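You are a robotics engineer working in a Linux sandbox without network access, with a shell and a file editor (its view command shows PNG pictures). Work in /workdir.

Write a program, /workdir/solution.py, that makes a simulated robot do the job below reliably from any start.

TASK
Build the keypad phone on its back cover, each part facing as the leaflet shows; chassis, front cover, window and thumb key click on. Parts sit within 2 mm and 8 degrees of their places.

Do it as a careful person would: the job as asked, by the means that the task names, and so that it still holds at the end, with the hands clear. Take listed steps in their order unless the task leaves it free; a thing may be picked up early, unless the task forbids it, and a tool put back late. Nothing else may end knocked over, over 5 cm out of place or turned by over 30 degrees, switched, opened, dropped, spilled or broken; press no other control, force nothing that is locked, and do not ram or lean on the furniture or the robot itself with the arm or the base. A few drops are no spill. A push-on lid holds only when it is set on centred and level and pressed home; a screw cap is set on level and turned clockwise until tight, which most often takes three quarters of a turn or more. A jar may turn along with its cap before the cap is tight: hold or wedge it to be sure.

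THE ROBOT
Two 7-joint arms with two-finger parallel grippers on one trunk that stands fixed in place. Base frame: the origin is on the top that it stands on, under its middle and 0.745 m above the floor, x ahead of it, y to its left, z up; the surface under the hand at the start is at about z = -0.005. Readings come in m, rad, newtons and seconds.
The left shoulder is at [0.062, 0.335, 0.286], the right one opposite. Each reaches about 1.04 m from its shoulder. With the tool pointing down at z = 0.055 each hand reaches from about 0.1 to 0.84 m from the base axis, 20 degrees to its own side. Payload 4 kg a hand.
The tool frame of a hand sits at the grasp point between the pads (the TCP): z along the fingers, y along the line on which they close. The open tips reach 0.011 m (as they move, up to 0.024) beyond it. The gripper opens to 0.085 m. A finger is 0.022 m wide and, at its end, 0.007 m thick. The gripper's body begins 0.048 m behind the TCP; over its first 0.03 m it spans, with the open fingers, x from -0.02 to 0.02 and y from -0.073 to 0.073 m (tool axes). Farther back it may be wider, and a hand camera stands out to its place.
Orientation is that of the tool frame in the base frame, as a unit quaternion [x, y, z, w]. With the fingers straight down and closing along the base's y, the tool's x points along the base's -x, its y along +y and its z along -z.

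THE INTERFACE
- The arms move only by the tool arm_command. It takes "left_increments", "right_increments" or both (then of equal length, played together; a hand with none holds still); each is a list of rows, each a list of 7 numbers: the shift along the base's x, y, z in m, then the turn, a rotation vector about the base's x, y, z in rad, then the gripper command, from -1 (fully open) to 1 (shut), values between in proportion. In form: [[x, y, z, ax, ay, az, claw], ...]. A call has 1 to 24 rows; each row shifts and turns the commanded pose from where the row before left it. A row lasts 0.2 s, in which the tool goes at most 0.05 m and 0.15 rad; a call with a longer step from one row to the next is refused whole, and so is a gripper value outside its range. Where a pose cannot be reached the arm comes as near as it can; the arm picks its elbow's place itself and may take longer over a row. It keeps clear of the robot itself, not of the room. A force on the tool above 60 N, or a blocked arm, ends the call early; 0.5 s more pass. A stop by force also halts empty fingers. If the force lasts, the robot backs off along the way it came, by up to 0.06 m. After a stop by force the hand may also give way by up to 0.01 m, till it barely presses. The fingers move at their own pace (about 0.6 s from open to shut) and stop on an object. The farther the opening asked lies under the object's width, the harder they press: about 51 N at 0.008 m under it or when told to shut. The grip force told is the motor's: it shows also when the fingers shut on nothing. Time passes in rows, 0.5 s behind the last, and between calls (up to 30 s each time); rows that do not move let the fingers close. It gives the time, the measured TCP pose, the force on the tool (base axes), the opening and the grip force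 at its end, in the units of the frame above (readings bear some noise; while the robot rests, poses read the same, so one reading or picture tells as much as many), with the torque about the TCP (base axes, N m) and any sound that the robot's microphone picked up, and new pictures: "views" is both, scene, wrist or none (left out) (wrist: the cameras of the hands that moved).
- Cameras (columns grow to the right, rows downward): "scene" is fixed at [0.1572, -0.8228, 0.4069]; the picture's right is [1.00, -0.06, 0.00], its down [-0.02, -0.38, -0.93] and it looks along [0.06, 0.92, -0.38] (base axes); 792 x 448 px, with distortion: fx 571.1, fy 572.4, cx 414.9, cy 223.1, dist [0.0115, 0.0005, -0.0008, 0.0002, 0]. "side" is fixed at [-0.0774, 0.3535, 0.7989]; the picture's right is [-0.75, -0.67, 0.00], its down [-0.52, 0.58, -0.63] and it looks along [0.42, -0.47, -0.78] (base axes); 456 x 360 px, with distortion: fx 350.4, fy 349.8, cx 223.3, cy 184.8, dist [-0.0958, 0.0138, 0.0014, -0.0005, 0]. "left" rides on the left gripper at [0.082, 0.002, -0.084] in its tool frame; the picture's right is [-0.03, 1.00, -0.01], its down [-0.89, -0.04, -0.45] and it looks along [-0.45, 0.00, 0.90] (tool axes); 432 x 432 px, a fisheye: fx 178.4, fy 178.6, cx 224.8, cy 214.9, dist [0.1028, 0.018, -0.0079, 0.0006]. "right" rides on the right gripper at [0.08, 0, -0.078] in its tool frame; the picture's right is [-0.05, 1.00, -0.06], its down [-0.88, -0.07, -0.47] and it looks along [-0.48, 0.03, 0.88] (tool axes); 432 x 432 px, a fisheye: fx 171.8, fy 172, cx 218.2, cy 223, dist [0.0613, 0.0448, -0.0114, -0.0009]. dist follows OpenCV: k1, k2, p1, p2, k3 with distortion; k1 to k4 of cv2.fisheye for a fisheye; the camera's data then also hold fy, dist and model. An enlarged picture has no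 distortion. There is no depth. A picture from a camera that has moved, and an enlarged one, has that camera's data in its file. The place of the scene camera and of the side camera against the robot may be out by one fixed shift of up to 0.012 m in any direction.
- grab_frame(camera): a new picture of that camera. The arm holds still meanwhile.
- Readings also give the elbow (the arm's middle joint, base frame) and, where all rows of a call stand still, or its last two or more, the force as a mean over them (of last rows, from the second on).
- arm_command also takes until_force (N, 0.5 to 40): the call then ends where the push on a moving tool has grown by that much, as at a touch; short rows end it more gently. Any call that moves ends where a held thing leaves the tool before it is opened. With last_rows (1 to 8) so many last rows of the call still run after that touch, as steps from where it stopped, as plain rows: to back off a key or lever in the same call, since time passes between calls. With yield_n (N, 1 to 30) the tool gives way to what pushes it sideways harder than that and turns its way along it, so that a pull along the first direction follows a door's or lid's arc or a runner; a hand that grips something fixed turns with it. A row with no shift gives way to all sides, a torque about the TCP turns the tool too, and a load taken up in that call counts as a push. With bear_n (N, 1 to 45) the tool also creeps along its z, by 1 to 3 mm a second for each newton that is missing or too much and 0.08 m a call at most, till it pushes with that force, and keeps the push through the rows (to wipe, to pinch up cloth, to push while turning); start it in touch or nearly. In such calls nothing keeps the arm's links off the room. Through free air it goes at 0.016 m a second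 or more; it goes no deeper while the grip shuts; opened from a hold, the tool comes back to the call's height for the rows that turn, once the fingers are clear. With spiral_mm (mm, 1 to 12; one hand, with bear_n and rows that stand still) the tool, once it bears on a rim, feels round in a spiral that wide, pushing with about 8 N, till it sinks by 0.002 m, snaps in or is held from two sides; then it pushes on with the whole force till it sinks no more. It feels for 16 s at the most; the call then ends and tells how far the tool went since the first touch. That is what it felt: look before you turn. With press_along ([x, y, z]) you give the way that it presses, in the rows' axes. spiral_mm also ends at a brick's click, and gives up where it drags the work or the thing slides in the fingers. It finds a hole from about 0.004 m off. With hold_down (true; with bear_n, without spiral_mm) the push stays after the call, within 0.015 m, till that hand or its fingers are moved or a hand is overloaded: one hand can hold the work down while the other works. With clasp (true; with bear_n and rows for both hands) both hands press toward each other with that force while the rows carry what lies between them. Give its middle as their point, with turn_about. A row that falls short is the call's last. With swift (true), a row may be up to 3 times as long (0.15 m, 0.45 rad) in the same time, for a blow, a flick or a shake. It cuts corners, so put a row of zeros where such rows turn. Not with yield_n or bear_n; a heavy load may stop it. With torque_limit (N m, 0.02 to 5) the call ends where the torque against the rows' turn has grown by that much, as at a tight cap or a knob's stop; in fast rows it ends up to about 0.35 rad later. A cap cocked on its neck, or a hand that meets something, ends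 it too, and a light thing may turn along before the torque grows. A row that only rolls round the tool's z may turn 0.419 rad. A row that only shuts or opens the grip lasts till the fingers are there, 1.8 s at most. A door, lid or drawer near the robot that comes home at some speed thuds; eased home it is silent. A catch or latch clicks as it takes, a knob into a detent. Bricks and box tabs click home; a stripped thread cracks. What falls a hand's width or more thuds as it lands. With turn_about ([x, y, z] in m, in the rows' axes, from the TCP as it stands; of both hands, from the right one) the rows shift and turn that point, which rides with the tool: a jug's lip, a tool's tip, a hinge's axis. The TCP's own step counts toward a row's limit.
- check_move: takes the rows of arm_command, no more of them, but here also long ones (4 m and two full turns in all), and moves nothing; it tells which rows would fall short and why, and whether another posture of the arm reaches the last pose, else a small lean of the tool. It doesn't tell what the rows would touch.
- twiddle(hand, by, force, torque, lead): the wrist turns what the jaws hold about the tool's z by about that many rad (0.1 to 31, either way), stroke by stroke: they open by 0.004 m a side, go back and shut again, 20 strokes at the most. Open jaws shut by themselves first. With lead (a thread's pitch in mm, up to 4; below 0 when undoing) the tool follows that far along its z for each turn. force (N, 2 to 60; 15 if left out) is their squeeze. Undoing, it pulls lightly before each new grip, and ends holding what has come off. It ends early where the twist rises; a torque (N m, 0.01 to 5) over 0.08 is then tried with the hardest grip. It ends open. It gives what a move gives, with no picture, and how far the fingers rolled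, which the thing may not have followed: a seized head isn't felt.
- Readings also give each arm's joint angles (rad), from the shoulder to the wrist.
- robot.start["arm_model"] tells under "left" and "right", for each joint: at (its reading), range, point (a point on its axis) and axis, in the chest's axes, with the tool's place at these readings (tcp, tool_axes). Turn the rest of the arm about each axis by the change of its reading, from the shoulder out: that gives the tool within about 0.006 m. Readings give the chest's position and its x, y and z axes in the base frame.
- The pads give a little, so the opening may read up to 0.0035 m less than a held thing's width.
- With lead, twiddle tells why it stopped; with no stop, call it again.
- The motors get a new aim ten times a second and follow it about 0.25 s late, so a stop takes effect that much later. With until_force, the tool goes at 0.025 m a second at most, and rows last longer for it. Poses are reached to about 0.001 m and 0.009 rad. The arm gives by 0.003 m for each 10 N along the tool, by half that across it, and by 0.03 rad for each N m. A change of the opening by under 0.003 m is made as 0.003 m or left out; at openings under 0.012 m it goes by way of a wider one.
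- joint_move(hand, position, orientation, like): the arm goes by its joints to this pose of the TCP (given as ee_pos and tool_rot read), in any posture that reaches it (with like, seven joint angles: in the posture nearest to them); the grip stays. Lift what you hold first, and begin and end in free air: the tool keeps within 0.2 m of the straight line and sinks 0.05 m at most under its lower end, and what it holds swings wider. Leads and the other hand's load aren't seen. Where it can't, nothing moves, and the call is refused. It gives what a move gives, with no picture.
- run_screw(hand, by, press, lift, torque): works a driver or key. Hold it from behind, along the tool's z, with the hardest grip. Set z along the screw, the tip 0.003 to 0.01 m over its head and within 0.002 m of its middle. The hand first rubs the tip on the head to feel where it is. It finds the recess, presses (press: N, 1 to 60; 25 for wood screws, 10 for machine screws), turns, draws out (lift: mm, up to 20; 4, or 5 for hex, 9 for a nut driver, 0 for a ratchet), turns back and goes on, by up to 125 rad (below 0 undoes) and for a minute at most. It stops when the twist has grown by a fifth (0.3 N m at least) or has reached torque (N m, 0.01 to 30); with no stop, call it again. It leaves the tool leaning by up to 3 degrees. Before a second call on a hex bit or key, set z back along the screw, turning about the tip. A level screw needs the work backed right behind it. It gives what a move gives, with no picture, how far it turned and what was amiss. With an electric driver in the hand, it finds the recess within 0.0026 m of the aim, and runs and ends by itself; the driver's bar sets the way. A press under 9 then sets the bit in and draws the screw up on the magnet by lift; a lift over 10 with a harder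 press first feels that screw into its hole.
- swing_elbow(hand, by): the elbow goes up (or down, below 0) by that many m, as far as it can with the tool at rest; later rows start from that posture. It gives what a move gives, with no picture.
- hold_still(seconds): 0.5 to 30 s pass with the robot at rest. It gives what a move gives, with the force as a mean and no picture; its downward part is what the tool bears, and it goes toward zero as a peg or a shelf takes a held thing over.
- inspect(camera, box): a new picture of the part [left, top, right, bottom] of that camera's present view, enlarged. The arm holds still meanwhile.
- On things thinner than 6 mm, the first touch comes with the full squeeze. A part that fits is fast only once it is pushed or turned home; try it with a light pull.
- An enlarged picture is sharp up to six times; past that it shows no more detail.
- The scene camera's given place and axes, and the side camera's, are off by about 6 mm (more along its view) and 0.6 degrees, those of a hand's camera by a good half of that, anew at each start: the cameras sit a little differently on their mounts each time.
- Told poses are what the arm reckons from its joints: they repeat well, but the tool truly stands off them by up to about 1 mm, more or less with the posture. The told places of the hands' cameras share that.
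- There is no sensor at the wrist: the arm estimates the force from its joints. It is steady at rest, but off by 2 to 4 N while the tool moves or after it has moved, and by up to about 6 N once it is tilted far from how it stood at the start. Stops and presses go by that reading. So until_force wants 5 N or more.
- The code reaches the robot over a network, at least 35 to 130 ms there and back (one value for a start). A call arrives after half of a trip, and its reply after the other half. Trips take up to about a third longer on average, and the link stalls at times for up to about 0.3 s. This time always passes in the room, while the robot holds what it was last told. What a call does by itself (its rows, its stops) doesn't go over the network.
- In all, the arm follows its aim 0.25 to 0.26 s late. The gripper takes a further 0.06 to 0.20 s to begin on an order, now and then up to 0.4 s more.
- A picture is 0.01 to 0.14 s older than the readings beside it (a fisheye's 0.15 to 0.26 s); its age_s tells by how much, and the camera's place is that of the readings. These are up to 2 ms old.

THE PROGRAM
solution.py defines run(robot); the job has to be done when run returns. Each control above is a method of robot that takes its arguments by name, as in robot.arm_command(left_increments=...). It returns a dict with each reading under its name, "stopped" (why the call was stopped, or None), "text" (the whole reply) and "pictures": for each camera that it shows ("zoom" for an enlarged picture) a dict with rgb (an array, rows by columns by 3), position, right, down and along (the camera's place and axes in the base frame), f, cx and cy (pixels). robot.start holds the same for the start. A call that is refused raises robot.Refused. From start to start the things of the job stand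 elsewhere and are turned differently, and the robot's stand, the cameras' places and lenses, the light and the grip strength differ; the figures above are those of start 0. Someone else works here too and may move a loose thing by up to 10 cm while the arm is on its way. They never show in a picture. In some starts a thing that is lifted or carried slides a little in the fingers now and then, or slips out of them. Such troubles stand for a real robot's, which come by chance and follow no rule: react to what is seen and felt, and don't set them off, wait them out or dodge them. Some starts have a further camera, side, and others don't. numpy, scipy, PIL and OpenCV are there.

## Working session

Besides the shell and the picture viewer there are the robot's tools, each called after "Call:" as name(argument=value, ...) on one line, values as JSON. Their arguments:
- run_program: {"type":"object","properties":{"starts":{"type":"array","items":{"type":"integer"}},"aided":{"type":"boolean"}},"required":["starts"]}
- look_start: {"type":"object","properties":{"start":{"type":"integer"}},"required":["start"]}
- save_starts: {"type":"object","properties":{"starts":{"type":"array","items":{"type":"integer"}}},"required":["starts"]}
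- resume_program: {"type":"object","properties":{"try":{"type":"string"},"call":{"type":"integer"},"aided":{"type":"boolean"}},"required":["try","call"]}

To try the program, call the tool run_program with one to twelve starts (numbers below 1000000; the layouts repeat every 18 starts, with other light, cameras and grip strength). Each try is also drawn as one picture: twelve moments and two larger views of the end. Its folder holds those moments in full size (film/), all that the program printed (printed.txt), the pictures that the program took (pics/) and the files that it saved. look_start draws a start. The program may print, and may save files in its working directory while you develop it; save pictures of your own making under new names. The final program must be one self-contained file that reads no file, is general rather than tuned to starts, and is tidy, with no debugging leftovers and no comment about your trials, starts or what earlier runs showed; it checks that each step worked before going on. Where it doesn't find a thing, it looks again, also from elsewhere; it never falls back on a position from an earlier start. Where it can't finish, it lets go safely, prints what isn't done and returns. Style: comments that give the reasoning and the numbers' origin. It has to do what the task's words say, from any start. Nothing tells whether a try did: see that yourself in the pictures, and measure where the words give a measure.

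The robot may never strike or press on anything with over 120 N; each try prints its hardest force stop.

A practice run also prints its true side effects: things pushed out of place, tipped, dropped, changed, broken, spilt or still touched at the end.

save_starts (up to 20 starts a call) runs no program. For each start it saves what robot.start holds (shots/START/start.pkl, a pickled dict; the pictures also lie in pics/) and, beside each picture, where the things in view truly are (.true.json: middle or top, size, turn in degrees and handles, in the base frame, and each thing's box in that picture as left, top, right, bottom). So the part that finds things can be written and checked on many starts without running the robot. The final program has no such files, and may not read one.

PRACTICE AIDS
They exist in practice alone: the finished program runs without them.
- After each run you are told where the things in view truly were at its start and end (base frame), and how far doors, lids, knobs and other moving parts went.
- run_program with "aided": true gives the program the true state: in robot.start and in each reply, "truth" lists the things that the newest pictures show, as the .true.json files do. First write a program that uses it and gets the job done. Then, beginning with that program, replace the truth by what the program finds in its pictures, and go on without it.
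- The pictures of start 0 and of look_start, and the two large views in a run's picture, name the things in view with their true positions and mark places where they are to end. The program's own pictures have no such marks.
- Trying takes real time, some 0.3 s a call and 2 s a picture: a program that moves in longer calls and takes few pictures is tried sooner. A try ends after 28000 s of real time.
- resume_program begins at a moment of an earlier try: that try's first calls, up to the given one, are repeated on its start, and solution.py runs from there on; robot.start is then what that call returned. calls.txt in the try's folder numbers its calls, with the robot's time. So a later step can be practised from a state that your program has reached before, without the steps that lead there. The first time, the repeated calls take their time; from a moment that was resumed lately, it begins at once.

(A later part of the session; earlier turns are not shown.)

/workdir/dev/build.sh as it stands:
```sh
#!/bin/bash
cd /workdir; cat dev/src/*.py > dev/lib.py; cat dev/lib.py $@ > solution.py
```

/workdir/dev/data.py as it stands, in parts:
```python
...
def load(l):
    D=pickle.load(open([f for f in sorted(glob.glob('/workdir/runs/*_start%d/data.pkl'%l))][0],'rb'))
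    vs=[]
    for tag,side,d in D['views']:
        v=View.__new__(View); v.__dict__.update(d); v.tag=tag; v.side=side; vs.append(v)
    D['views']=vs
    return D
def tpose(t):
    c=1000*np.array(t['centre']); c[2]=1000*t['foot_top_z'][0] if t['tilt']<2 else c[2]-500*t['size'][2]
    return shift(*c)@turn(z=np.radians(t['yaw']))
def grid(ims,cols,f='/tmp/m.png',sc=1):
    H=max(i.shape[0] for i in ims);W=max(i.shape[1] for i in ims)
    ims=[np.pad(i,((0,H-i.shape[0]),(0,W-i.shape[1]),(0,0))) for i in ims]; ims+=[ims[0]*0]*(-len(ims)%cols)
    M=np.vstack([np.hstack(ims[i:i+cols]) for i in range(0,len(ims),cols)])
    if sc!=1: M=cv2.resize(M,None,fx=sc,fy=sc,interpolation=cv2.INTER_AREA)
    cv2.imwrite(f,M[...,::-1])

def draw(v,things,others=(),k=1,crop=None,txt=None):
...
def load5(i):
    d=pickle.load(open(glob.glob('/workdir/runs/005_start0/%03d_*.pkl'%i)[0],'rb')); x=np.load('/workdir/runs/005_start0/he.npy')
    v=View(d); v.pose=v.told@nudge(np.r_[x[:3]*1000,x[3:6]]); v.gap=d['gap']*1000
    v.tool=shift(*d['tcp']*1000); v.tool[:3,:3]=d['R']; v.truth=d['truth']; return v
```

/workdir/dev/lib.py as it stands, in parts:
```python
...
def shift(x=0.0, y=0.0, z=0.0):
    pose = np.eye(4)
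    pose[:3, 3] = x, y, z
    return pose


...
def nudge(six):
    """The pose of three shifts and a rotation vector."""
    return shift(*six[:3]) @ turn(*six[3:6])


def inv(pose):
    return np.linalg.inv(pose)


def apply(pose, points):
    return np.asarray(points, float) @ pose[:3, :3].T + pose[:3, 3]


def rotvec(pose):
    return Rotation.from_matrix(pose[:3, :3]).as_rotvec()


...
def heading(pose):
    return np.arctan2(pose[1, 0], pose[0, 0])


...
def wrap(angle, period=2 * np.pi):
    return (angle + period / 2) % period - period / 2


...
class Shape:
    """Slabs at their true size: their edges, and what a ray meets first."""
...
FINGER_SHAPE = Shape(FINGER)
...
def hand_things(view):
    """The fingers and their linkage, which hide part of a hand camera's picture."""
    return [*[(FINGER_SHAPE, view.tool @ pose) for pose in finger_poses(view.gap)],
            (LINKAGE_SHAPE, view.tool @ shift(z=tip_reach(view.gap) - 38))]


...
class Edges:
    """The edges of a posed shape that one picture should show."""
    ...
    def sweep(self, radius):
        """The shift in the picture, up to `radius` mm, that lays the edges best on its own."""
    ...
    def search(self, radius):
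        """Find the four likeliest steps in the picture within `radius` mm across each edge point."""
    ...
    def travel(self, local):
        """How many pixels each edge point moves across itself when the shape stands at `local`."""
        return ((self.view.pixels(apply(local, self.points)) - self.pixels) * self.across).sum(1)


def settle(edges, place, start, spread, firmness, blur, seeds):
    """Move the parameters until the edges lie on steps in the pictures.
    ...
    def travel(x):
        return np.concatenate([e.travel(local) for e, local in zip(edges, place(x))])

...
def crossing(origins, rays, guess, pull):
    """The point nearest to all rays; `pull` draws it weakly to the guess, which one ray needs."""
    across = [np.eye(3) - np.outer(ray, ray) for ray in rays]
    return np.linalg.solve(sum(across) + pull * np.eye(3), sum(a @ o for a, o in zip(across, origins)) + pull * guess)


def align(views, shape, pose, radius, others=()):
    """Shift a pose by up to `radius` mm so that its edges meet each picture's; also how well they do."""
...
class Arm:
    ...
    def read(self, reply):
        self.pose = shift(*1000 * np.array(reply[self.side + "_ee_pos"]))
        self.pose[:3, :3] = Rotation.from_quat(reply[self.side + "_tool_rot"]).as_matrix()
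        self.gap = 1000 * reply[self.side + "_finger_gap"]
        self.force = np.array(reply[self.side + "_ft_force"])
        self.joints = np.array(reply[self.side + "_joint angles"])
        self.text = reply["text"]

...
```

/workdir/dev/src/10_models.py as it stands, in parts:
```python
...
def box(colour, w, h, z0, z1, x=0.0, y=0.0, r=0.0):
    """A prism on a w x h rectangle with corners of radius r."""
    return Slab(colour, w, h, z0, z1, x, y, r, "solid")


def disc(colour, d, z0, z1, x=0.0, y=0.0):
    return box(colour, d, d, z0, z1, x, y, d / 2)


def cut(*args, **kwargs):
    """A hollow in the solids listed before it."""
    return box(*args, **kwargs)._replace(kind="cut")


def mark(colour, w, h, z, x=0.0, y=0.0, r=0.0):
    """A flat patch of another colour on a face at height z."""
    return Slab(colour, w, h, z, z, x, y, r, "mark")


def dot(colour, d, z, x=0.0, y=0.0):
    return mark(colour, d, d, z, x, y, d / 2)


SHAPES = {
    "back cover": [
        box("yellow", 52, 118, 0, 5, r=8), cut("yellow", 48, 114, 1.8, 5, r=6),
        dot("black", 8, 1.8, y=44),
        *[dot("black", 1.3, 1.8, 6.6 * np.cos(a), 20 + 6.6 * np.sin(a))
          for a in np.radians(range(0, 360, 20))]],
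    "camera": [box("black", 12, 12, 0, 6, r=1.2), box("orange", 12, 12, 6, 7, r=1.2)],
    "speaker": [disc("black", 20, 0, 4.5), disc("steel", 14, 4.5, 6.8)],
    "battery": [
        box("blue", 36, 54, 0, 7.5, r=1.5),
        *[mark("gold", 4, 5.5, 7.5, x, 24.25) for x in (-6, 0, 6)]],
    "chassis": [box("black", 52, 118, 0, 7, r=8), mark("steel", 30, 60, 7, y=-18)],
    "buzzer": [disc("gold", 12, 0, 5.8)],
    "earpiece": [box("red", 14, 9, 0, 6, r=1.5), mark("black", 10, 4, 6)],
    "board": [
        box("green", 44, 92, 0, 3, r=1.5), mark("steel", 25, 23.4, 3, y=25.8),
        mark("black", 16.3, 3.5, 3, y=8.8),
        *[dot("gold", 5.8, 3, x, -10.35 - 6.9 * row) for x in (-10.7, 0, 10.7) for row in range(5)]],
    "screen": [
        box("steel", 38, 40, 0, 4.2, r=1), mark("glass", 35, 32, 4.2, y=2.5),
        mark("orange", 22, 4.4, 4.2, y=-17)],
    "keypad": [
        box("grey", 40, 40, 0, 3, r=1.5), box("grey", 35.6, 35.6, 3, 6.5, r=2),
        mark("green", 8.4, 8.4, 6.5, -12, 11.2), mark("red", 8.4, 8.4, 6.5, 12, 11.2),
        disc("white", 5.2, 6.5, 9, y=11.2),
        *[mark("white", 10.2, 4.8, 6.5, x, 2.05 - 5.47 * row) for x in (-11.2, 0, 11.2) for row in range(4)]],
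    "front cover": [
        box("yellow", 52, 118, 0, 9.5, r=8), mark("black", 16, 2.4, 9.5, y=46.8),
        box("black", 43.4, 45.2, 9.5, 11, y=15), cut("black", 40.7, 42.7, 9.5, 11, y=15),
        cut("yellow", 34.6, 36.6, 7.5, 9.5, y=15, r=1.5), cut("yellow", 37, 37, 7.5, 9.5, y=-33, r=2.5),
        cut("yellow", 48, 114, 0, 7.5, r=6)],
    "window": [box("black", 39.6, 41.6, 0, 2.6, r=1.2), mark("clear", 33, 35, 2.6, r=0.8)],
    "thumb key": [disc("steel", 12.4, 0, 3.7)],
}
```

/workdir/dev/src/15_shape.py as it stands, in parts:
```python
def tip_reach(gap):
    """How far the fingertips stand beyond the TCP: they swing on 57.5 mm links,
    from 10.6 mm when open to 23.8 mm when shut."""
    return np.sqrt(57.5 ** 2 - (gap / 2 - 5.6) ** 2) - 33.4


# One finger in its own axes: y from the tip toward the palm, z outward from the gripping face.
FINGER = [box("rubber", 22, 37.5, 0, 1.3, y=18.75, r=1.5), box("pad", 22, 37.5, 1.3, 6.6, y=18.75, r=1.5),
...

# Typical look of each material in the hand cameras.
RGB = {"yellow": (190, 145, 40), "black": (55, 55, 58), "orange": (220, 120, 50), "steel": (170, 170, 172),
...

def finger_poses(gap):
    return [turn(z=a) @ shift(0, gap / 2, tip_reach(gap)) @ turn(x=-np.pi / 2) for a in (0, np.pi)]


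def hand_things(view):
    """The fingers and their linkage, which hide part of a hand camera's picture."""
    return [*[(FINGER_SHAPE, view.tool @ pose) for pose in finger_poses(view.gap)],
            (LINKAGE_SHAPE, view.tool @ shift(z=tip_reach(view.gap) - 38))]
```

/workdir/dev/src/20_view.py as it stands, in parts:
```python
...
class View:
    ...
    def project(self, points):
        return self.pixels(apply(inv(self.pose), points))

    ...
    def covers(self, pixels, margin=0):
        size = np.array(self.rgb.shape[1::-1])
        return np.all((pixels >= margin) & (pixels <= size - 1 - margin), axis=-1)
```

View /tmp/m.png

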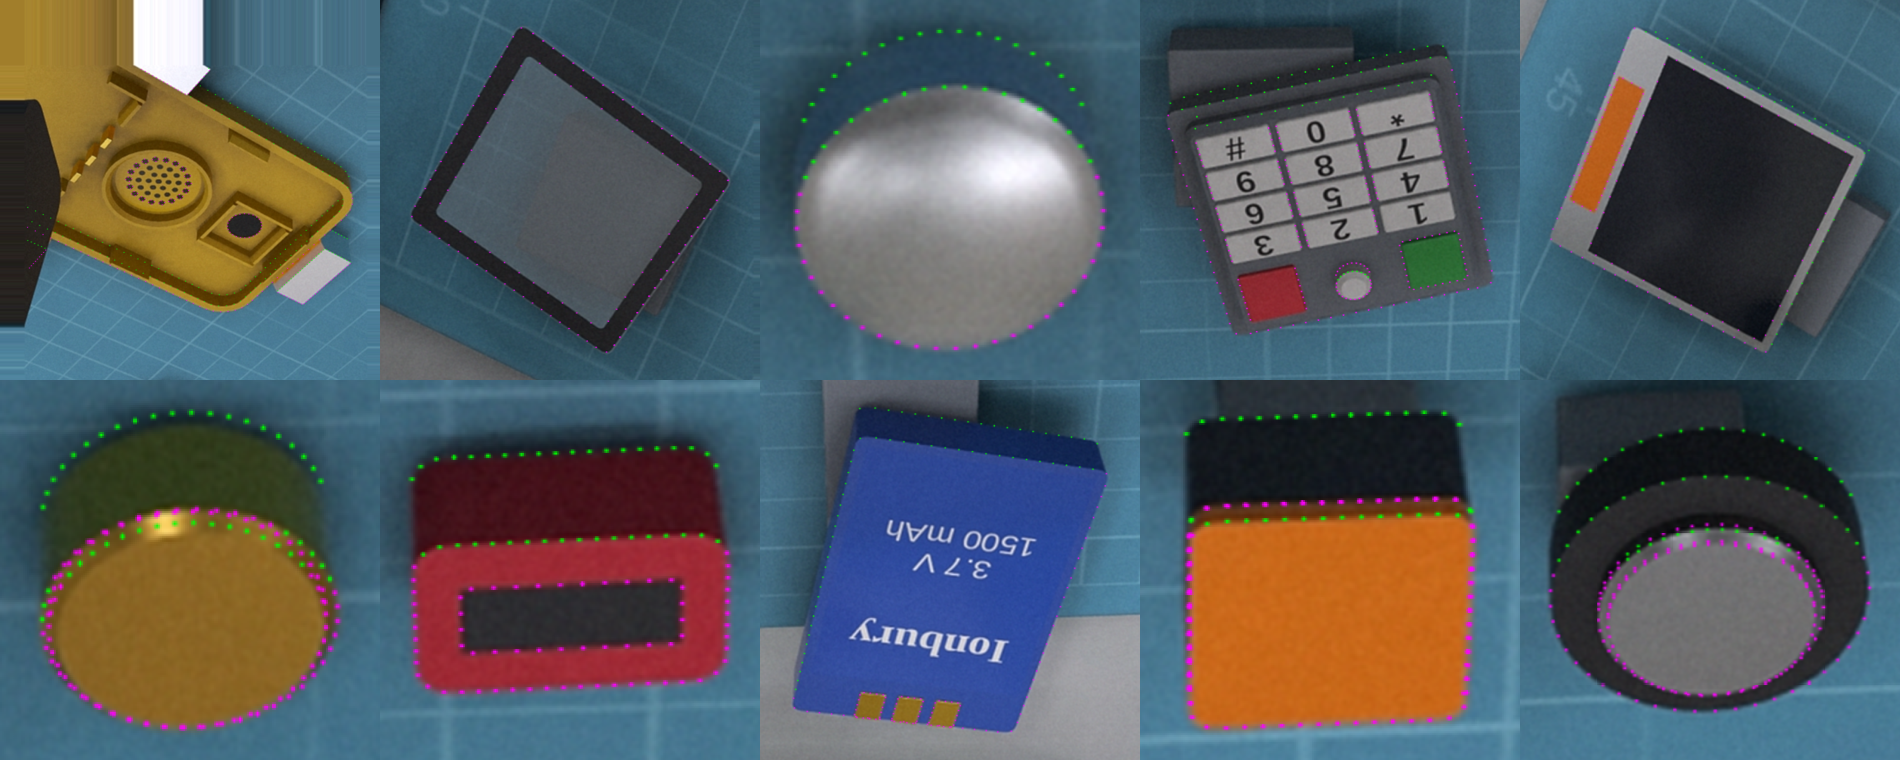

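```bash
cd /workdir/dev
python3 - <<'EOF'
import re
s=open('src/10_models.py').read()
s=s[:s.index('SHAPES = {')]+'''SHAPES = {
    "back cover": [
        box("yellow", 52, 118, 0, 4.9, r=8), cut("yellow", 48, 114, 1.8, 4.9, r=6), dot("black", 8, 1.8, y=44),
        *[dot("black", 1.3, 1.8, 6.6 * np.cos(a), 20 + 6.6 * np.sin(a)) for a in np.radians(range(0, 360, 20))]],
    "camera": [box("black", 12, 12, 0.4, 6, r=1.2), box("orange", 12, 12, 6, 7, r=1.2)],
    "speaker": [disc("black", 20, 0.3, 4.6), disc("steel", 13.8, 4.6, 6.5)],
    "battery": [box("blue", 36, 54, 0.5, 7.5, r=1.5), *[mark("gold", 4, 5.6, 7.5, x, 24.2) for x in (-6, 0, 6)]],
    "chassis": [box("black", 52, 118, 0, 7, r=8), mark("steel", 30, 60, 7, y=-18)],
    "buzzer": [disc("gold", 11.9, 0, 5.5)],
    "earpiece": [box("red", 14, 9, 0.4, 6, r=1.5), mark("black", 10, 4, 6)],
    "board": [
        box("green", 44, 92, 0, 3, r=1.5), mark("steel", 24.8, 23.3, 3, y=25.8), mark("black", 16.4, 3.5, 3, y=8.9),
        *[dot("gold", 5.7, 3, x, -10.2 - 6.94 * row) for x in (-10.66, 0, 10.66) for row in range(5)]],
    "screen": [
        box("steel", 38, 40, 0.3, 4.1, r=1), mark("glass", 35, 32, 4.1, y=2.5), mark("orange", 22, 4.5, 4.1, y=-17)],
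    "keypad": [
        box("grey", 40, 40, 0.5, 4, r=1.5), box("grey", 35.6, 35.6, 4, 7, r=2), disc("white", 5, 7, 8.7, y=11.2),
        mark("green", 8.4, 8.4, 7, -12, 11.2), mark("red", 8.4, 8.4, 7, 12, 11.2),
        *[mark("white", 10.1, 4.7, 7, x, 2.16 - 5.49 * row) for x in (-11.2, 0, 11.2) for row in range(4)]],
    "front cover": [
        box("yellow", 52, 118, 0, 9.5, r=8), mark("black", 16, 2.4, 9.5, y=47),
        box("black", 43, 45, 9.5, 11.3, y=15), cut("black", 40.6, 42.6, 9.5, 11.3, y=15),
        cut("yellow", 34.8, 36.8, 7.5, 9.5, y=15, r=1.5), cut("yellow", 37.2, 37.2, 7.5, 9.5, y=-33, r=2.5),
        cut("yellow", 48, 114, 0, 7.5, r=6)],
    "window": [box("black", 39.6, 41.6, 0.8, 2.4, r=1.4), mark("clear", 33, 35, 2.4, r=0.8)],
    "thumb key": [disc("steel", 12.4, 0, 3.9)],
}

# The four stops that hold the back cover mirror the room, so they count only as hiding what is behind them.
STOPS = [*[box("unseen", 9.6, 18, 0, 7, x=x) for x in (-30.8, 30.8)],
         *[box("unseen", 18, 9.6, 0, 7, y=y) for y in (-63.8, 63.8)]]


'''
open('src/10_models.py','w').write(s)
EOF
cat > src/40_calibrate.py <<'EOF'
# ------------------------------------------------------------------ calibration

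def rough_camera_fix(views):
    """Where the camera sits on its bracket, from the directions in which it sees the finger pads."""
    points, rays = [], []
    for view in views:
        for shape, pose in hand_things(view)[:2]:
            middle = apply(pose, shape.middle)
            if view.covers(view.project(middle)):
                moved, _ = Edges(view, shape, pose).sweep(12)
                points.append(apply(inv(view.told), middle))
                rays.append(view.rays(view.project(middle) + moved) @ view.told[:3, :3])
    return shift(*crossing(points, rays, np.zeros(3), 1e-3))


def calibrate(finger_views, cover_views, camera_fix, cover, scale):
    """Solve for the camera's true mounting together with the back cover's pose and size.

    The pads tie the camera to the tool; the cover, seen from several places, gives the
    camera's aim and the scale. Also returns the least share of edges that fitted.
    """
    count = len(cover_views)
    firmness = 1 / np.r_[[5] * 3, [0.01] * 3, [5] * 3, 0.003, 0.003, 0.05, 0.03, [0.25] * 3 * count]
    # Turning about the fingertips keeps the rough fit of the pads while the aim is searched.
    tips = shift(*apply(inv(finger_views[0].told @ camera_fix) @ finger_views[0].tool, (0, 0, 0)))

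    def unpack(x):
        return camera_fix @ tips @ nudge(x) @ inv(tips), cover @ nudge(x[6:]), scale * (1 + x[12])

    def fingers(x):
        return [(view, pose) for view in finger_views for _, pose in hand_things(view)[:2]
                if view.covers(view.project(apply(pose, FINGER_SHAPE.middle)))]

    x = np.zeros(len(firmness))
    pads = fingers(x)
    spread = np.r_[[0.3] * 3, [0.004] * 3, [0.5] * 3, 0, 0, 0.005, 0.005, [0] * 3 * count]
    for reach, blur, seeds in ((2.5, 0.7, 12), (1.2, 0.3, 1), (0.6, 0.15, 1)):
        fix, pose, size = unpack(x)
        for view in finger_views + cover_views:
            view.pose = view.told @ fix
        shape, stops = Shape(SHAPES["back cover"], size), (Shape(STOPS, size), pose)
        edges = [Edges(view, FINGER_SHAPE, pad) for view, pad in pads]
        edges += [Edges(view, shape, pose, [stops, *hand_things(view)]) for view in cover_views]

        def place(x, size=size):
            fix, pose, new_size = unpack(x)
            grown = pose @ np.diag([*[new_size / size] * 3, 1])
            return [inv(view.told @ fix) @ pad for view, pad in pads] + [
                inv(view.told @ fix) @ shift(*drift) @ grown for view, drift in zip(cover_views, x[13:].reshape(-1, 3))]

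        x, shares = settle([e.search(reach) for e in edges], place, x, spread, firmness, blur, seeds)
    return *unpack(x), shares


EOF
./build.sh; cat > calib_all.py <<'EOF'
from data import *
import time
out={}
for l in range(18):
    D=load(l); t=D['truth']['back cover']; p0=tpose(t); s0=t['size'][1]/.118
    for side in('right','left'):
        t0=time.time()
        F=[v for v in D['views'] if v.tag=='finger' and v.side==side]; C=[v for v in D['views'] if v.tag=='back cover' and v.side==side]
        f0=rough_camera_fix(F)
        for v in C: v.pose=v.told@f0
        p,vote=align(C,Shape(SHAPES['back cover'],s0),p0,6)
        fix,q,s,sh=calibrate(F,C,f0,p,s0); out[l,side]=fix,q,s
        print(l,side[0],np.round(f0[:3,3],1),np.round(fix[:3,3],1),np.round(np.degrees(rotvec(fix)),2),np.round(q[:3,3]-p0[:3,3],1),'%.3f %.4f'%(s0,s),' '.join('%d'%(100*x) for x in sh),'%.1fs'%(time.time()-t0))
pickle.dump(out,open('calib.pkl','wb'))
EOF
python3 calib_all.py
```

```text
0 r [-1.4 -1.1 -6.4] [ -0.7  -1.1 -10.1] [-0.07 -0.21 -0.22] [-0.2 -0.3  0.4] 1.025 1.0216 47 63 21 30 72 62 85 77 80 87 0.3s
0 l [ 3.3  4.2 -3.4] [ 3.9  3.8 -4.5] [-0.07 -0.22  0.42] [ 0.8 -0.  -0.6] 1.025 1.0253 60 60 7 30 73 78 77 61 61 81 0.3s
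1 r [ 0.4 -3.8  7.4] [ 0.2 -2.6  9.4] [ 0.09  0.14 -0.02] [0.2 0.5 0.6] 1.017 1.0214 54 59 51 46 68 64 80 68 70 82 0.3s
1 l [0.3 3.  1.7] [-0.4  3.1  1.9] [-0.18  0.22 -0.28] [ 0.3 -0.   0.6] 1.017 1.0200 60 67 32 30 78 75 79 67 70 84 0.3s
2 r [ 6.7 -1.6  2. ] [ 6.3 -2.2  2.5] [-0.14 -0.06 -0.1 ] [ 0.1 -0.1  0.1] 0.966 0.9671 49 59 20 21 55 53 77 71 71 80 0.3s
2 l [2.6 1.9 0.6] [2.4 2.4 0.6] [ 0.12 -0.13 -0.31] [-0.3 -0.4  0.8] 0.966 0.9661 62 68 19 9 78 72 85 74 81 87 0.3s
3 r [-3.2 -3.4  2.8] [-3.5 -2.3  3.2] [ 0.3  0.2 -0.1] [1.  0.  0.1] 0.992 0.9964 51 52 39 39 70 69 77 63 69 83 0.3s
3 l [4.2 1.1 5.2] [4.2 1.9 5.8] [0.12 0.03 0.3 ] [ 0.1 -0.3 -0. ] 0.992 0.9975 66 64 52 54 74 74 73 59 61 80 0.3s
4 r [-1.   1.9 -1.5] [-1.2  2.3 -1.6] [0.26 0.23 0.14] [-1.  -0.6 -0.4] 1.042 1.0438 64 63 24 32 72 75 82 69 75 85 0.3s
4 l [2.6 0.8 1.9] [1.8 2.2 1.5] [ 0.38  0.27 -0.16] [-0.5 -0.8  0.2] 1.042 1.0428 60 66 26 18 76 68 85 76 79 87 0.3s
5 r [ 2.3 -1.8 -2.3] [ 2.5 -1.5 -2.4] [-0.02 -0.2  -0.06] [0.  0.2 0.2] 1.000 1.0028 62 63 44 56 74 71 81 70 71 84 0.3s
5 l [ 4.5  4.1 -1.9] [ 4.8  3.3 -3.5] [-0.17 -0.18  0.09] [0.8 0.2 0.6] 1.000 1.0035 58 64 23 20 63 47 82 70 75 88 0.3s
6 r [ 1.2 -2.6  4.3] [ 1.6 -1.6  4. ] [ 0.12 -0.15  0.09] [0.5 0.4 1. ] 1.059 1.0602 63 57 16 26 74 79 85 79 75 87 0.3s
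6 l [4.3 3.2 6.9] [2.9 3.7 6.1] [-0.04  0.36 -0.46] [ 0.4 -0.1  0.4] 1.059 1.0584 60 64 32 37 79 70 80 64 69 83 0.3s
7 r [1.2 0.8 7. ] [1.2 2.3 6.5] [ 0.2  -0.    0.23] [0.8 0.  0.2] 0.941 0.9425 61 69 28 36 78 75 71 39 62 77 0.3s
7 l [ 1.4 -0.5  1.9] [1.3 0.5 1.9] [ 0.11 -0.03 -0.05] [ 1.6 -0.8 -0.2] 0.941 0.9421 51 55 50 45 49 42 78 69 71 84 0.3s
8 r [ 1.2 -4.3  2.1] [ 1.1 -3.9  2.3] [-0.14 -0.06 -0.14] [0.7 0.1 0.2] 1.068 1.0697 59 56 31 30 62 61 80 74 73 84 0.3s
8 l [ 5.8 -0.7  0.2] [ 5.3 -0.5  0.1] [-0.03 -0.09 -0.13] [-0.3 -0.2  0.3] 1.068 1.0686 61 56 44 38 65 73 80 75 75 84 0.3s
9 r [ 4.  -0.4  1.1] [ 3.5 -0.1  0.6] [ 0.05  0.01 -0.31] [0.8 0.1 0.3] 1.017 1.0160 57 55 23 24 57 58 85 78 77 89 0.3s
9 l [-0.3  0.8 -3.3] [-1.5  0.8 -5.1] [ 0.    0.44 -0.19] [ 0.7 -0.1 -0.1] 1.017 1.0156 61 61 21 9 58 27 83 67 69 86 0.3s
10 r [ 5.1 -0.6  0.7] [ 4.9 -0.1  0.1] [ 0.39 -0.08  0.14] [ 1.  -0.3  0.3] 0.992 0.9954 61 60 14 26 70 75 86 78 81 89 0.3s
10 l [1.1 2.7 3.3] [1.7 3.  3.3] [-0.26 -0.27  0.16] [0.1 0.2 0.2] 0.992 0.9961 63 63 21 37 64 69 76 61 61 82 0.3s
11 r [ 1.9 -1.7  6.4] [ 1.7 -0.9  6.5] [0.21 0.15 0.02] [-0.3  0.7  0.8] 1.042 1.0443 58 62 13 26 78 76 81 73 76 84 0.3s
11 l [-0.8 -1.5  3.5] [ 0.2 -1.5  4. ] [-0.17 -0.39  0.2 ] [1.1 0.  0.6] 1.042 1.0463 45 52 25 27 51 47 84 80 80 87 0.3s
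12 r [-0.5 -0.3  5.2] [-0.3  0.6  5. ] [ 0.11 -0.04  0.11] [ 0.5  0.8 -0.4] 1.017 1.0143 49 57 19 36 67 64 80 68 72 85 0.3s
12 l [ 6.3  0.7 -4.7] [ 5.7 -0.5 -6.8] [-0.23  0.14 -0.02] [ 0.5  0.7 -0.2] 1.017 1.0132 62 68 26 25 75 70 84 77 76 87 0.3s
13 r [-1.8 -2.3  4.6] [-1.4 -2.   5.3] [ 0.   -0.12  0.23] [-0.2  0.5  0.5] 1.008 1.0113 61 63 36 38 76 77 83 69 78 86 0.3s
13 l [ 4.1 -2.2  0.6] [ 4.2 -1.7  0.1] [ 0.1  -0.17  0.06] [0.  0.1 0.2] 1.008 1.0115 56 65 36 37 70 63 88 82 82 89 0.3s
14 r [ 1.8  0.6 -2.6] [ 2.3 -0.1 -3.4] [-0.31 -0.34 -0.38] [ 1.5 -0.4 -0.1] 0.992 0.9930 61 59 33 27 68 65 83 72 79 89 0.3s
14 l [-0.2 -2.  -2.2] [-1.  -1.4 -2.4] [ 0.24  0.28 -0.26] [ 0.4 -0.4 -0. ] 0.992 0.9948 64 63 22 23 73 76 81 67 67 86 0.3s
15 r [-0.  -0.6 -4.1] [-0.5 -0.3 -4.9] [0.18 0.22 0.05] [ 0.3 -0.9  0.5] 0.992 0.9909 62 57 31 31 51 60 85 73 81 88 0.3s
15 l [ 0.6  1.9 -2.1] [ 0.6  1.7 -1.9] [-0.2   0.03  0.25] [ 0.1 -0.2 -0.3] 0.992 0.9923 60 67 25 18 72 55 83 76 82 88 0.3s
16 r [-2.2  2.3 -5.5] [-2.5  0.8 -7.6] [-0.43  0.06 -0.41] [ 0.5 -0.3  0.7] 0.983 0.9802 50 62 44 38 61 54 86 79 84 88 0.3s
16 l [ 3.   0.  -2.3] [ 2.9 -0.2 -2.7] [-0.24 -0.03 -0.24] [ 0.4 -0.   1.1] 0.983 0.9799 64 66 36 31 74 75 85 80 82 88 0.3s
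17 r [-0.4 -1.6 -0.8] [ 0.1 -1.4 -1.1] [-0.04 -0.28 -0.16] [ 0.4 -0.7 -0.1] 0.958 0.9534 57 57 29 21 37 25 83 77 82 88 0.3s
17 l [ 3.3 -0.8  0.2] [ 3.3 -0.9  0.4] [-0.22 -0.08 -0.01] [ 0.7 -0.1  1. ] 0.958 0.9528 64 39 8 30 66 49 80 68 68 85 0.3s
```

```bash
cd /workdir/dev; cat > /tmp/t.py <<'EOF'
import sys; sys.path.insert(0,'/workdir/dev')
from data import *
K=pickle.load(open('calib.pkl','rb')); ims=[]
for l,side in((0,'right'),(17,'right')):
    D=load(l); fix=K[l,side][0]
    for v in [v for v in D['views'] if v.tag=='finger' and v.side==side][1:]:
        v.pose=v.told@fix; ims.append(draw(v,hand_things(v)[:2],k=2,crop=620,txt='%.1f'%v.gap))
grid(ims,3)
print(np.round(np.load('/workdir/runs/005_start0/he.npy')[:7]*[1e3,1e3,1e3,57.3,57.3,57.3,1e3],2))
EOF
python3 /tmp/t.py
```

```text
[-0.3  -1.78 -9.66 -0.07 -0.26  0.08 -1.32]
```

View /tmp/m.png

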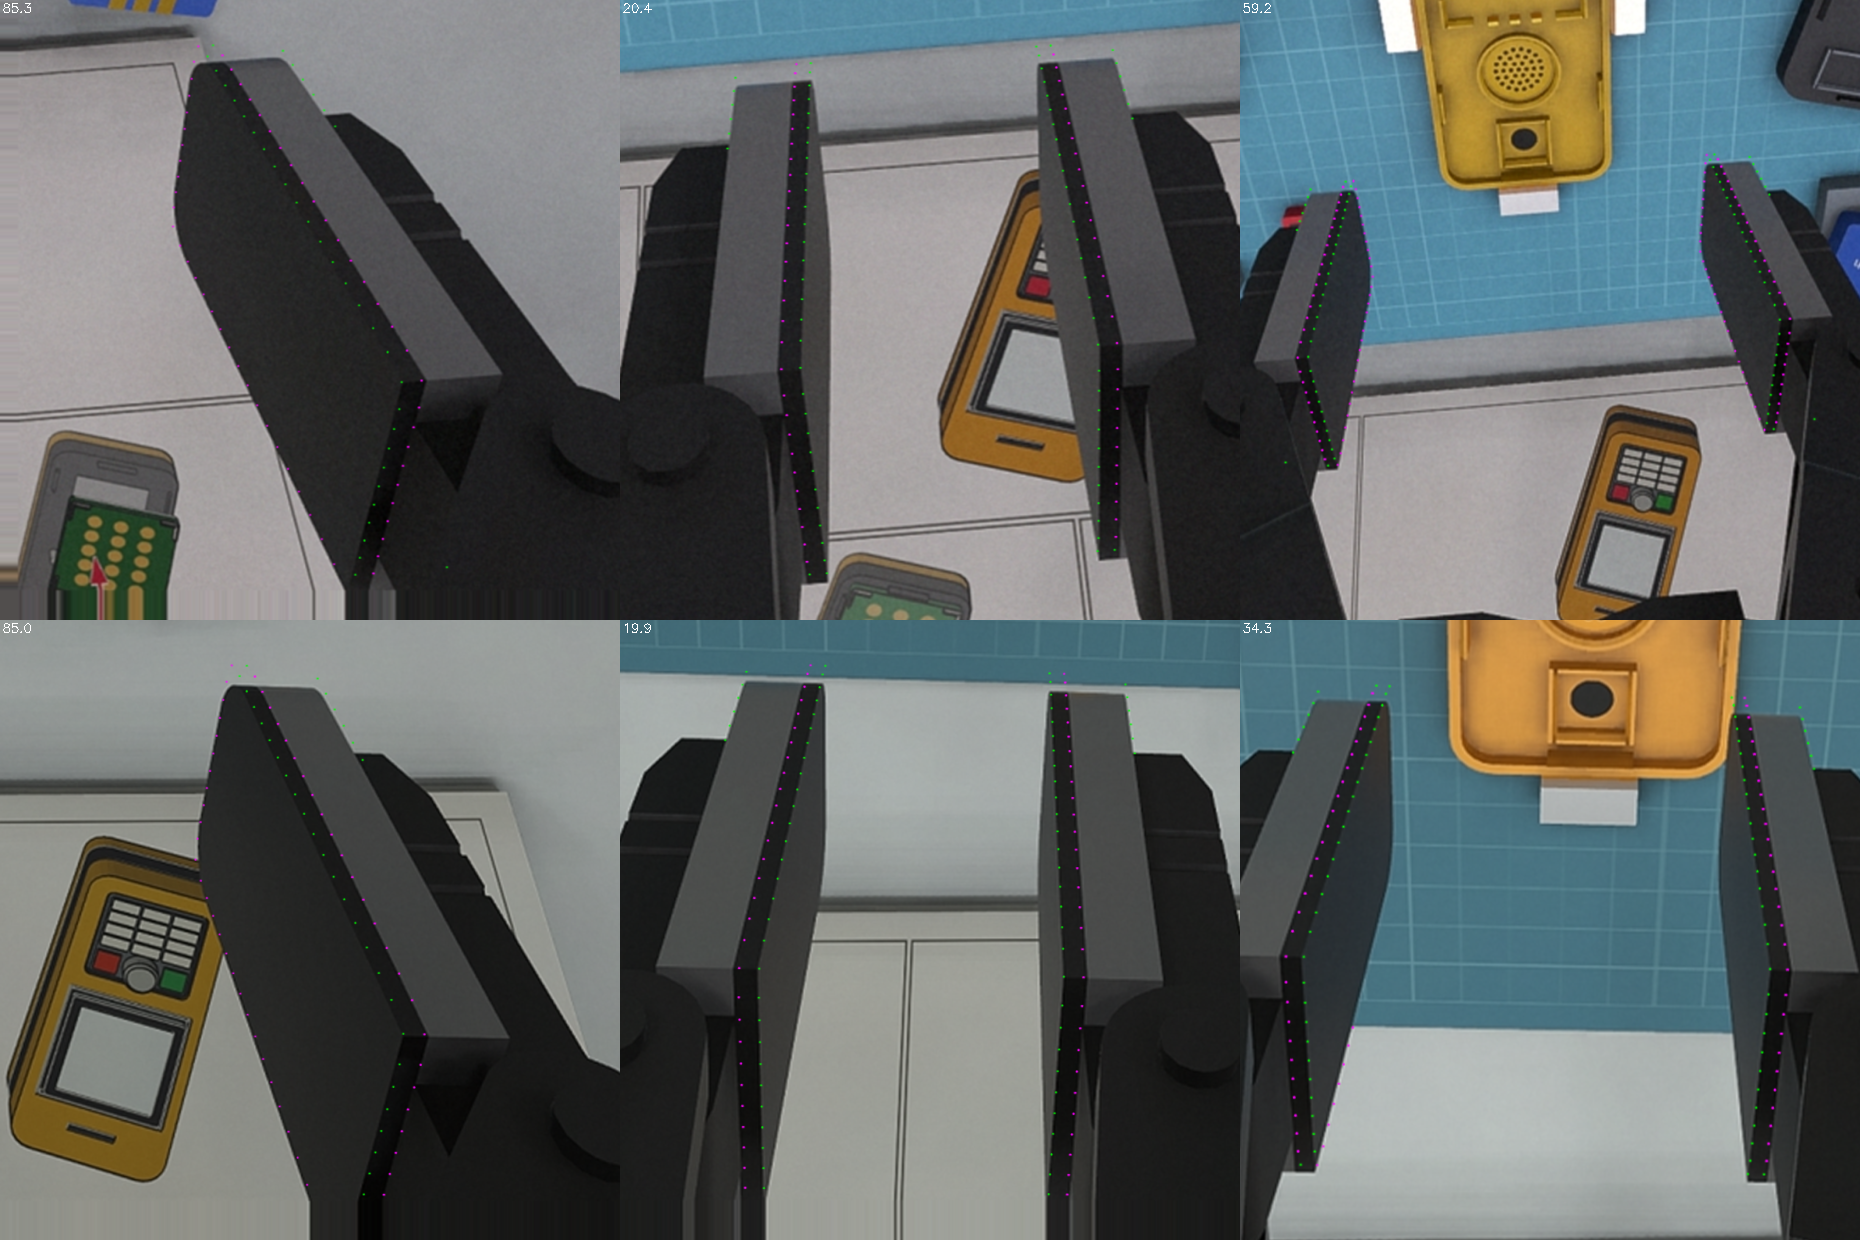

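```bash
cd /workdir/dev; python3 - <<'EOF'
s=open('src/15_shape.py').read()
a=s.index('# One finger in its own'); b=s.index('# Typical look')
s=s[:a]+'''# One finger in its own axes: x outward from the gripping face, y from the tip toward the palm,
# z toward the camera. The short pieces stand for the tip's rounded corners.
FINGER = [box("pad", 5.2, 32.5, -11, 11, 3.9, 21.25), box("rubber", 1.5, 32.5, -11, 11, 0.55, 21.25),
          box("pad", 5.2, 4, -10, 10, 3.9, 4), box("rubber", 1.5, 4, -10, 10, 0.55, 4),
          box("unseen", 6.6, 3, -9, 7, 3.2, 1.5), box("unseen", 14, 30, -8, 8, 13.5, 25)]

'''+s[b:]
a=s.index('def finger_poses'); b=s.index('def hand_things')
s=s[:a]+'''def finger_poses(gap):
    """The fingers in the tool frame; one is the other's mirror image."""
    return [np.array([[0, 0, 1, 0], [sign, 0, 0, sign * gap / 2], [0, -1, 0, tip_reach(gap)], [0, 0, 0, 1]])
            for sign in (1, -1)]


'''+s[b:]
open('src/15_shape.py','w').write(s)
EOF
./build.sh; cat > /tmp/t.py <<'EOF'
import sys; sys.path.insert(0,'/workdir/dev')
from data import *
K=pickle.load(open('calib.pkl','rb')); ims=[]
def report(v):
    o='%.1f '%v.gap
    for sh,p in hand_things(v)[:2]:
        if not v.covers(v.project(apply(p,sh.middle))): continue
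        e=Edges(v,sh,p).search(.6); loc=inv(v.pose)@p; P=e.points
        for name,m,ax in(('far',(P[:,2]<-10.5)&(P[:,0]<0),0),('strip',(P[:,2]>10.5)&(abs(P[:,0]-1.3)<.01),0),('out',(P[:,2]>9.5)&(P[:,0]>6.49),0),('tip',(P[:,2]>9.5)&(P[:,1]<2.1),1),('heel',(P[:,2]>9.5)&(P[:,1]>37.4)&(P[:,0]>1.3),1)):
            J=e.travel(loc@shift(*1e-3*np.eye(3)[ax]))/1e-3
            o+=' %s %5.2f'%(name,np.median(e.offsets[m,0]/J[m])) if m.any() else ' %s  -   '%name
        o+=' |'
    print(o)
for i in range(8,18):
    v=load5(i); report(v)
    if i in(9,13,16): ims.append(draw(v,hand_things(v)[:2],k=2,crop=500,txt='%.1f'%v.gap))
for l,side in((0,'right'),(17,'right'),(3,'left'),(6,'left')):
    D=load(l); fix=K[l,side][0]; print(l,side)
    for v in [v for v in D['views'] if v.tag=='finger' and v.side==side]:
        v.pose=v.told@fix; report(v)
grid(ims,3)
EOF
python3 /tmp/t.py
```

```text
85.3  far  0.10 strip  0.14 out  0.00 tip -1.24 heel  1.29 | far  0.57 strip  0.46 out  2.58 tip -0.99 heel  0.64 |
85.3  far  0.28 strip  0.28 out  0.60 tip -0.96 heel -0.85 |
85.3  far  0.11 strip  0.27 out  0.09 tip -0.18 heel -0.22 |
60.1  far  0.27 strip  0.37 out  0.30 tip -0.20 heel -0.24 | far  0.48 strip  0.39 out  0.63 tip -0.80 heel  2.26 |
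60.1  far  0.34 strip  0.31 out  0.13 tip -0.81 heel -0.70 |
60.1  far  0.28 strip  0.45 out  0.27 tip -0.07 heel -0.18 |
40.0  far  0.34 strip  0.47 out  0.57 tip -0.41 heel -0.42 | far  0.57 strip  0.39 out  0.53 tip -0.85 heel -0.20 |
20.0  far  0.37 strip  0.51 out  0.33 tip -0.45 heel -0.48 | far  0.45 strip  0.28 out  0.14 tip -0.70 heel -0.21 |
12.0  far  0.33 strip  0.51 out  0.35 tip -0.48 heel -0.49 | far  0.35 strip  0.24 out  0.10 tip -0.65 heel -0.22 |
0.0  far  0.98 strip -0.53 out -0.64 tip -0.43 heel -0.40 | far  -    strip -0.51 out -1.00 tip -0.44 heel  0.17 |
0 right
85.3  far -0.05 strip -0.06 out  0.22 tip  0.22 heel  0.02 |
85.3  far  0.04 strip  0.03 out -0.18 tip  0.10 heel -0.04 |
20.4  far  0.26 strip  0.28 out  0.05 tip  0.32 heel  0.17 | far  0.18 strip  0.22 out  0.00 tip  0.36 heel  0.22 |
59.2  far  0.16 strip  0.12 out -0.06 tip  0.34 heel  0.09 | far  0.21 strip  0.18 out  1.22 tip  0.38 heel  0.12 |
17 right
85.0  far  0.03 strip -0.02 out -0.28 tip  0.25 heel -0.06 |
85.0  far -0.03 strip -0.04 out -0.29 tip  0.46 heel  0.11 |
19.9  far  -    strip  0.22 out -0.03 tip  0.51 heel  0.14 | far  -    strip  0.27 out  0.01 tip  0.46 heel  0.08 |
34.3  far  0.17 strip  0.21 out -0.02 tip  0.60 heel  0.14 | far  0.33 strip  0.31 out  0.05 tip  0.44 heel  0.04 |
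3 left
85.2  far  0.10 strip  0.01 out -0.18 tip  0.24 heel  0.03 |
85.2  far  0.10 strip  0.03 out -0.20 tip  0.19 heel -0.04 |
20.4  far  -    strip  0.12 out -0.12 tip -1.81 heel  0.08 | far  -    strip  0.11 out -0.10 tip -1.73 heel  0.08 |
41.7  far  0.10 strip  0.05 out -0.18 tip  0.32 heel  0.07 | far  0.16 strip  0.06 out -0.12 tip  0.31 heel  0.05 |
6 left
85.2  far  0.03 strip -0.02 out -0.26 tip  0.35 heel -0.00 |
85.2  far  0.10 strip  0.02 out -0.22 tip  0.15 heel -0.10 |
20.0  far  -    strip  0.19 out -0.05 tip  0.44 heel  0.12 | far  0.13 strip  0.16 out -0.09 tip  0.49 heel  0.15 |
60.8  far  0.17 strip  0.05 out -0.16 tip  0.25 heel  0.01 | far  0.20 strip  0.10 out -0.09 tip  0.44 heel  0.05 |
```

```bash
cd /workdir/dev; python3 - <<'EOF'
s=open('src/15_shape.py').read()
a=s.index('FINGER = ['); b=s.index('# Typical look')
s=s[:a]+'''FINGER = [box("pad", 5, 32.3, -11, 11, 4.1, 21.15), box("rubber", 1.5, 32.3, -11, 11, 0.85, 21.15),
          box("pad", 5, 4, -10, 10, 4.1, 4.05), box("rubber", 1.5, 4, -10, 10, 0.85, 4.05),
          box("unseen", 6.5, 3, -9, 7, 3.35, 1.5), box("unseen", 14, 30, -8, 8, 13.6, 25)]

'''+s[b:]
open('src/15_shape.py','w').write(s)
s=open('src/40_calibrate.py').read()
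a=s.index('def rough_camera_fix'); b=s.index('def calibrate')
s=s[:a]+'''def pads_in(views):
    """Each view with each finger that it shows."""
    return [(view, pose) for view in views for _, pose in hand_things(view)[:2]
            if view.covers(view.project(apply(pose, FINGER_SHAPE.middle)))]


def rough_camera_fix(views):
    """Where the camera sits on its bracket, from the directions in which it sees the finger pads."""
    pads = pads_in(views)
    for radius in (14, 4):
        points, rays = [], []
        for view, pose in pads:
            middle = apply(pose, FINGER_SHAPE.middle)
            moved, _ = Edges(view, FINGER_SHAPE, pose).sweep(radius)
            points.append(apply(inv(view.told), middle))
            rays.append(view.rays(view.project(middle) + moved) @ view.told[:3, :3])
        camera_fix = shift(*crossing(points, rays, np.zeros(3), 1e-3))
        for view in views:
            view.pose = view.told @ camera_fix
    return camera_fix


'''+s[b:]
a=s.index('    def fingers(x)'); b=s.index('    x = np.zeros(len(firmness))')
s=s[:a]+s[b:]
s=s.replace('pads = fingers(x)','pads = pads_in(finger_views)')
open('src/40_calibrate.py','w').write(s)
EOF
./build.sh; cat > calib_all.py <<'EOF'
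from data import *
import time
out={}; E=[]; S=[]; R=[]
for l in range(18):
    D=load(l); t=D['truth']['back cover']; p0=tpose(t); s0=t['size'][1]/.118
    for side in('right','left'):
        F=[v for v in D['views'] if v.tag=='finger' and v.side==side]; C=[v for v in D['views'] if v.tag=='back cover' and v.side==side]
        F[0].gap=F[1].gap=85; F[2].gap=20
        f0=rough_camera_fix(F)
        for v in C: v.pose=v.told@f0
        p,vote=align(C,Shape(SHAPES['back cover'],s0),p0,6)
        fix,q,s,sh=calibrate(F,C,f0,p,s0); out[l,side]=fix,q,s
        E.append([*(q[:3,3]-p0[:3,3]),100*(s-s0),np.degrees(wrap(heading(q)-heading(p0)))]); S.append(sh); R.append(f0[:3,3]-fix[:3,3])
pickle.dump(out,open('calib.pkl','wb'))
np.set_printoptions(precision=2,suppress=True); E=np.array(E)
print(E[::2].mean(0),E[1::2].mean(0),E.std(0),(E[::2]-E[1::2]).std(0)); print(np.min(S,0),np.mean(S,0)); print(np.abs(R).max(0),np.std(R,0)); print(out[0,'right'][0][:3,3])
EOF
python3 calib_all.py
```

```text
[ 0.16 -0.21  0.04  0.1   0.12] [ 0.13 -0.09 -0.09  0.15  0.11] [0.58 0.73 1.99 0.28 0.22] [0.77 0.91 2.79 0.25 0.12]
[0.03 0.03 0.06 0.11 0.06 0.12 0.13 0.32 0.1  0.15] [0.66 0.65 0.5  0.49 0.64 0.68 0.78 0.69 0.71 0.82]
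[1.02 1.16 3.43] [0.47 0.44 0.69]
[ -0.87  -1.45 -10.11]
```

```bash
cd /workdir/dev; sed -i 's/^        E.append(\[/        if min(sh)<.3: print(l,side,np.round(f0[:3,3],1),np.round(fix[:3,3],1),np.round(sh,2))\n        E.append([/' calib_all.py; python3 calib_all.py; cat > /tmp/t.py <<'EOF'
import sys; sys.path.insert(0,'/workdir/dev')
from data import *
ims=[]
for l in range(18):
    D=load(l)
    for s in('right','left'): ims.append([v for v in D['views'] if v.tag=='finger' and v.side==s][l%2].rgb)
grid(ims,9,sc=.48)
EOF
python3 /tmp/t.py
```

```text
0 right [-1.1 -1.8 -6.7] [ -0.9  -1.5 -10.1] [0.66 0.72 0.3  0.41 0.73 0.78 0.85 0.77 0.81 0.88]
1 left [0.1 3.4 2.6] [-0.3  2.9  1.6] [0.69 0.64 0.35 0.19 0.74 0.76 0.79 0.68 0.71 0.85]
2 right [-1.5 -0.7 17. ] [-0.9 -1.  16.9] [0.09 0.03 0.06 0.11 0.41 0.12 0.13 0.32 0.1  0.16]
3 right [-3.1 -3.   4.6] [-3.5 -2.5  2.6] [0.69 0.67 0.22 0.21 0.77 0.77 0.78 0.63 0.7  0.83]
6 right [ 1.3 -1.8  5.3] [ 1.4 -2.   3.9] [0.71 0.69 0.2  0.28 0.6  0.68 0.85 0.79 0.76 0.88]
10 left [1.1 3.5 4.2] [1.7 2.7 2.9] [0.57 0.57 0.43 0.16 0.59 0.6  0.76 0.62 0.61 0.82]
12 right [-0.5  0.5  6.1] [-0.4  0.3  4.8] [0.68 0.69 0.27 0.45 0.75 0.76 0.8  0.68 0.72 0.86]
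12 left [2.6 2.  9.7] [1.9 2.4 7.5] [0.03 0.32 0.26 0.21 0.06 0.52 0.17 0.35 0.18 0.15]
14 left [-0.3 -2.2 -0.8] [-1.1 -1.7 -2.5] [0.73 0.71 0.26 0.31 0.5  0.54 0.82 0.67 0.68 0.86]
15 right [-0.2 -0.7 -3.6] [-0.4 -0.6 -5.1] [0.7  0.68 0.26 0.29 0.42 0.46 0.86 0.74 0.81 0.88]
17 left [ 3.  -0.6  1.2] [ 3.  -1.3  0.3] [0.71 0.68 0.17 0.29 0.4  0.48 0.81 0.68 0.7  0.85]
[ 0.16 -0.21  0.04  0.1   0.12] [ 0.13 -0.09 -0.09  0.15  0.11] [0.58 0.73 1.99 0.28 0.22] [0.77 0.91 2.79 0.25 0.12]
[0.03 0.03 0.06 0.11 0.06 0.12 0.13 0.32 0.1  0.15] [0.66 0.65 0.5  0.49 0.64 0.68 0.78 0.69 0.71 0.82]
[1.02 1.16 3.43] [0.47 0.44 0.69]
[ -0.87  -1.45 -10.11]
```

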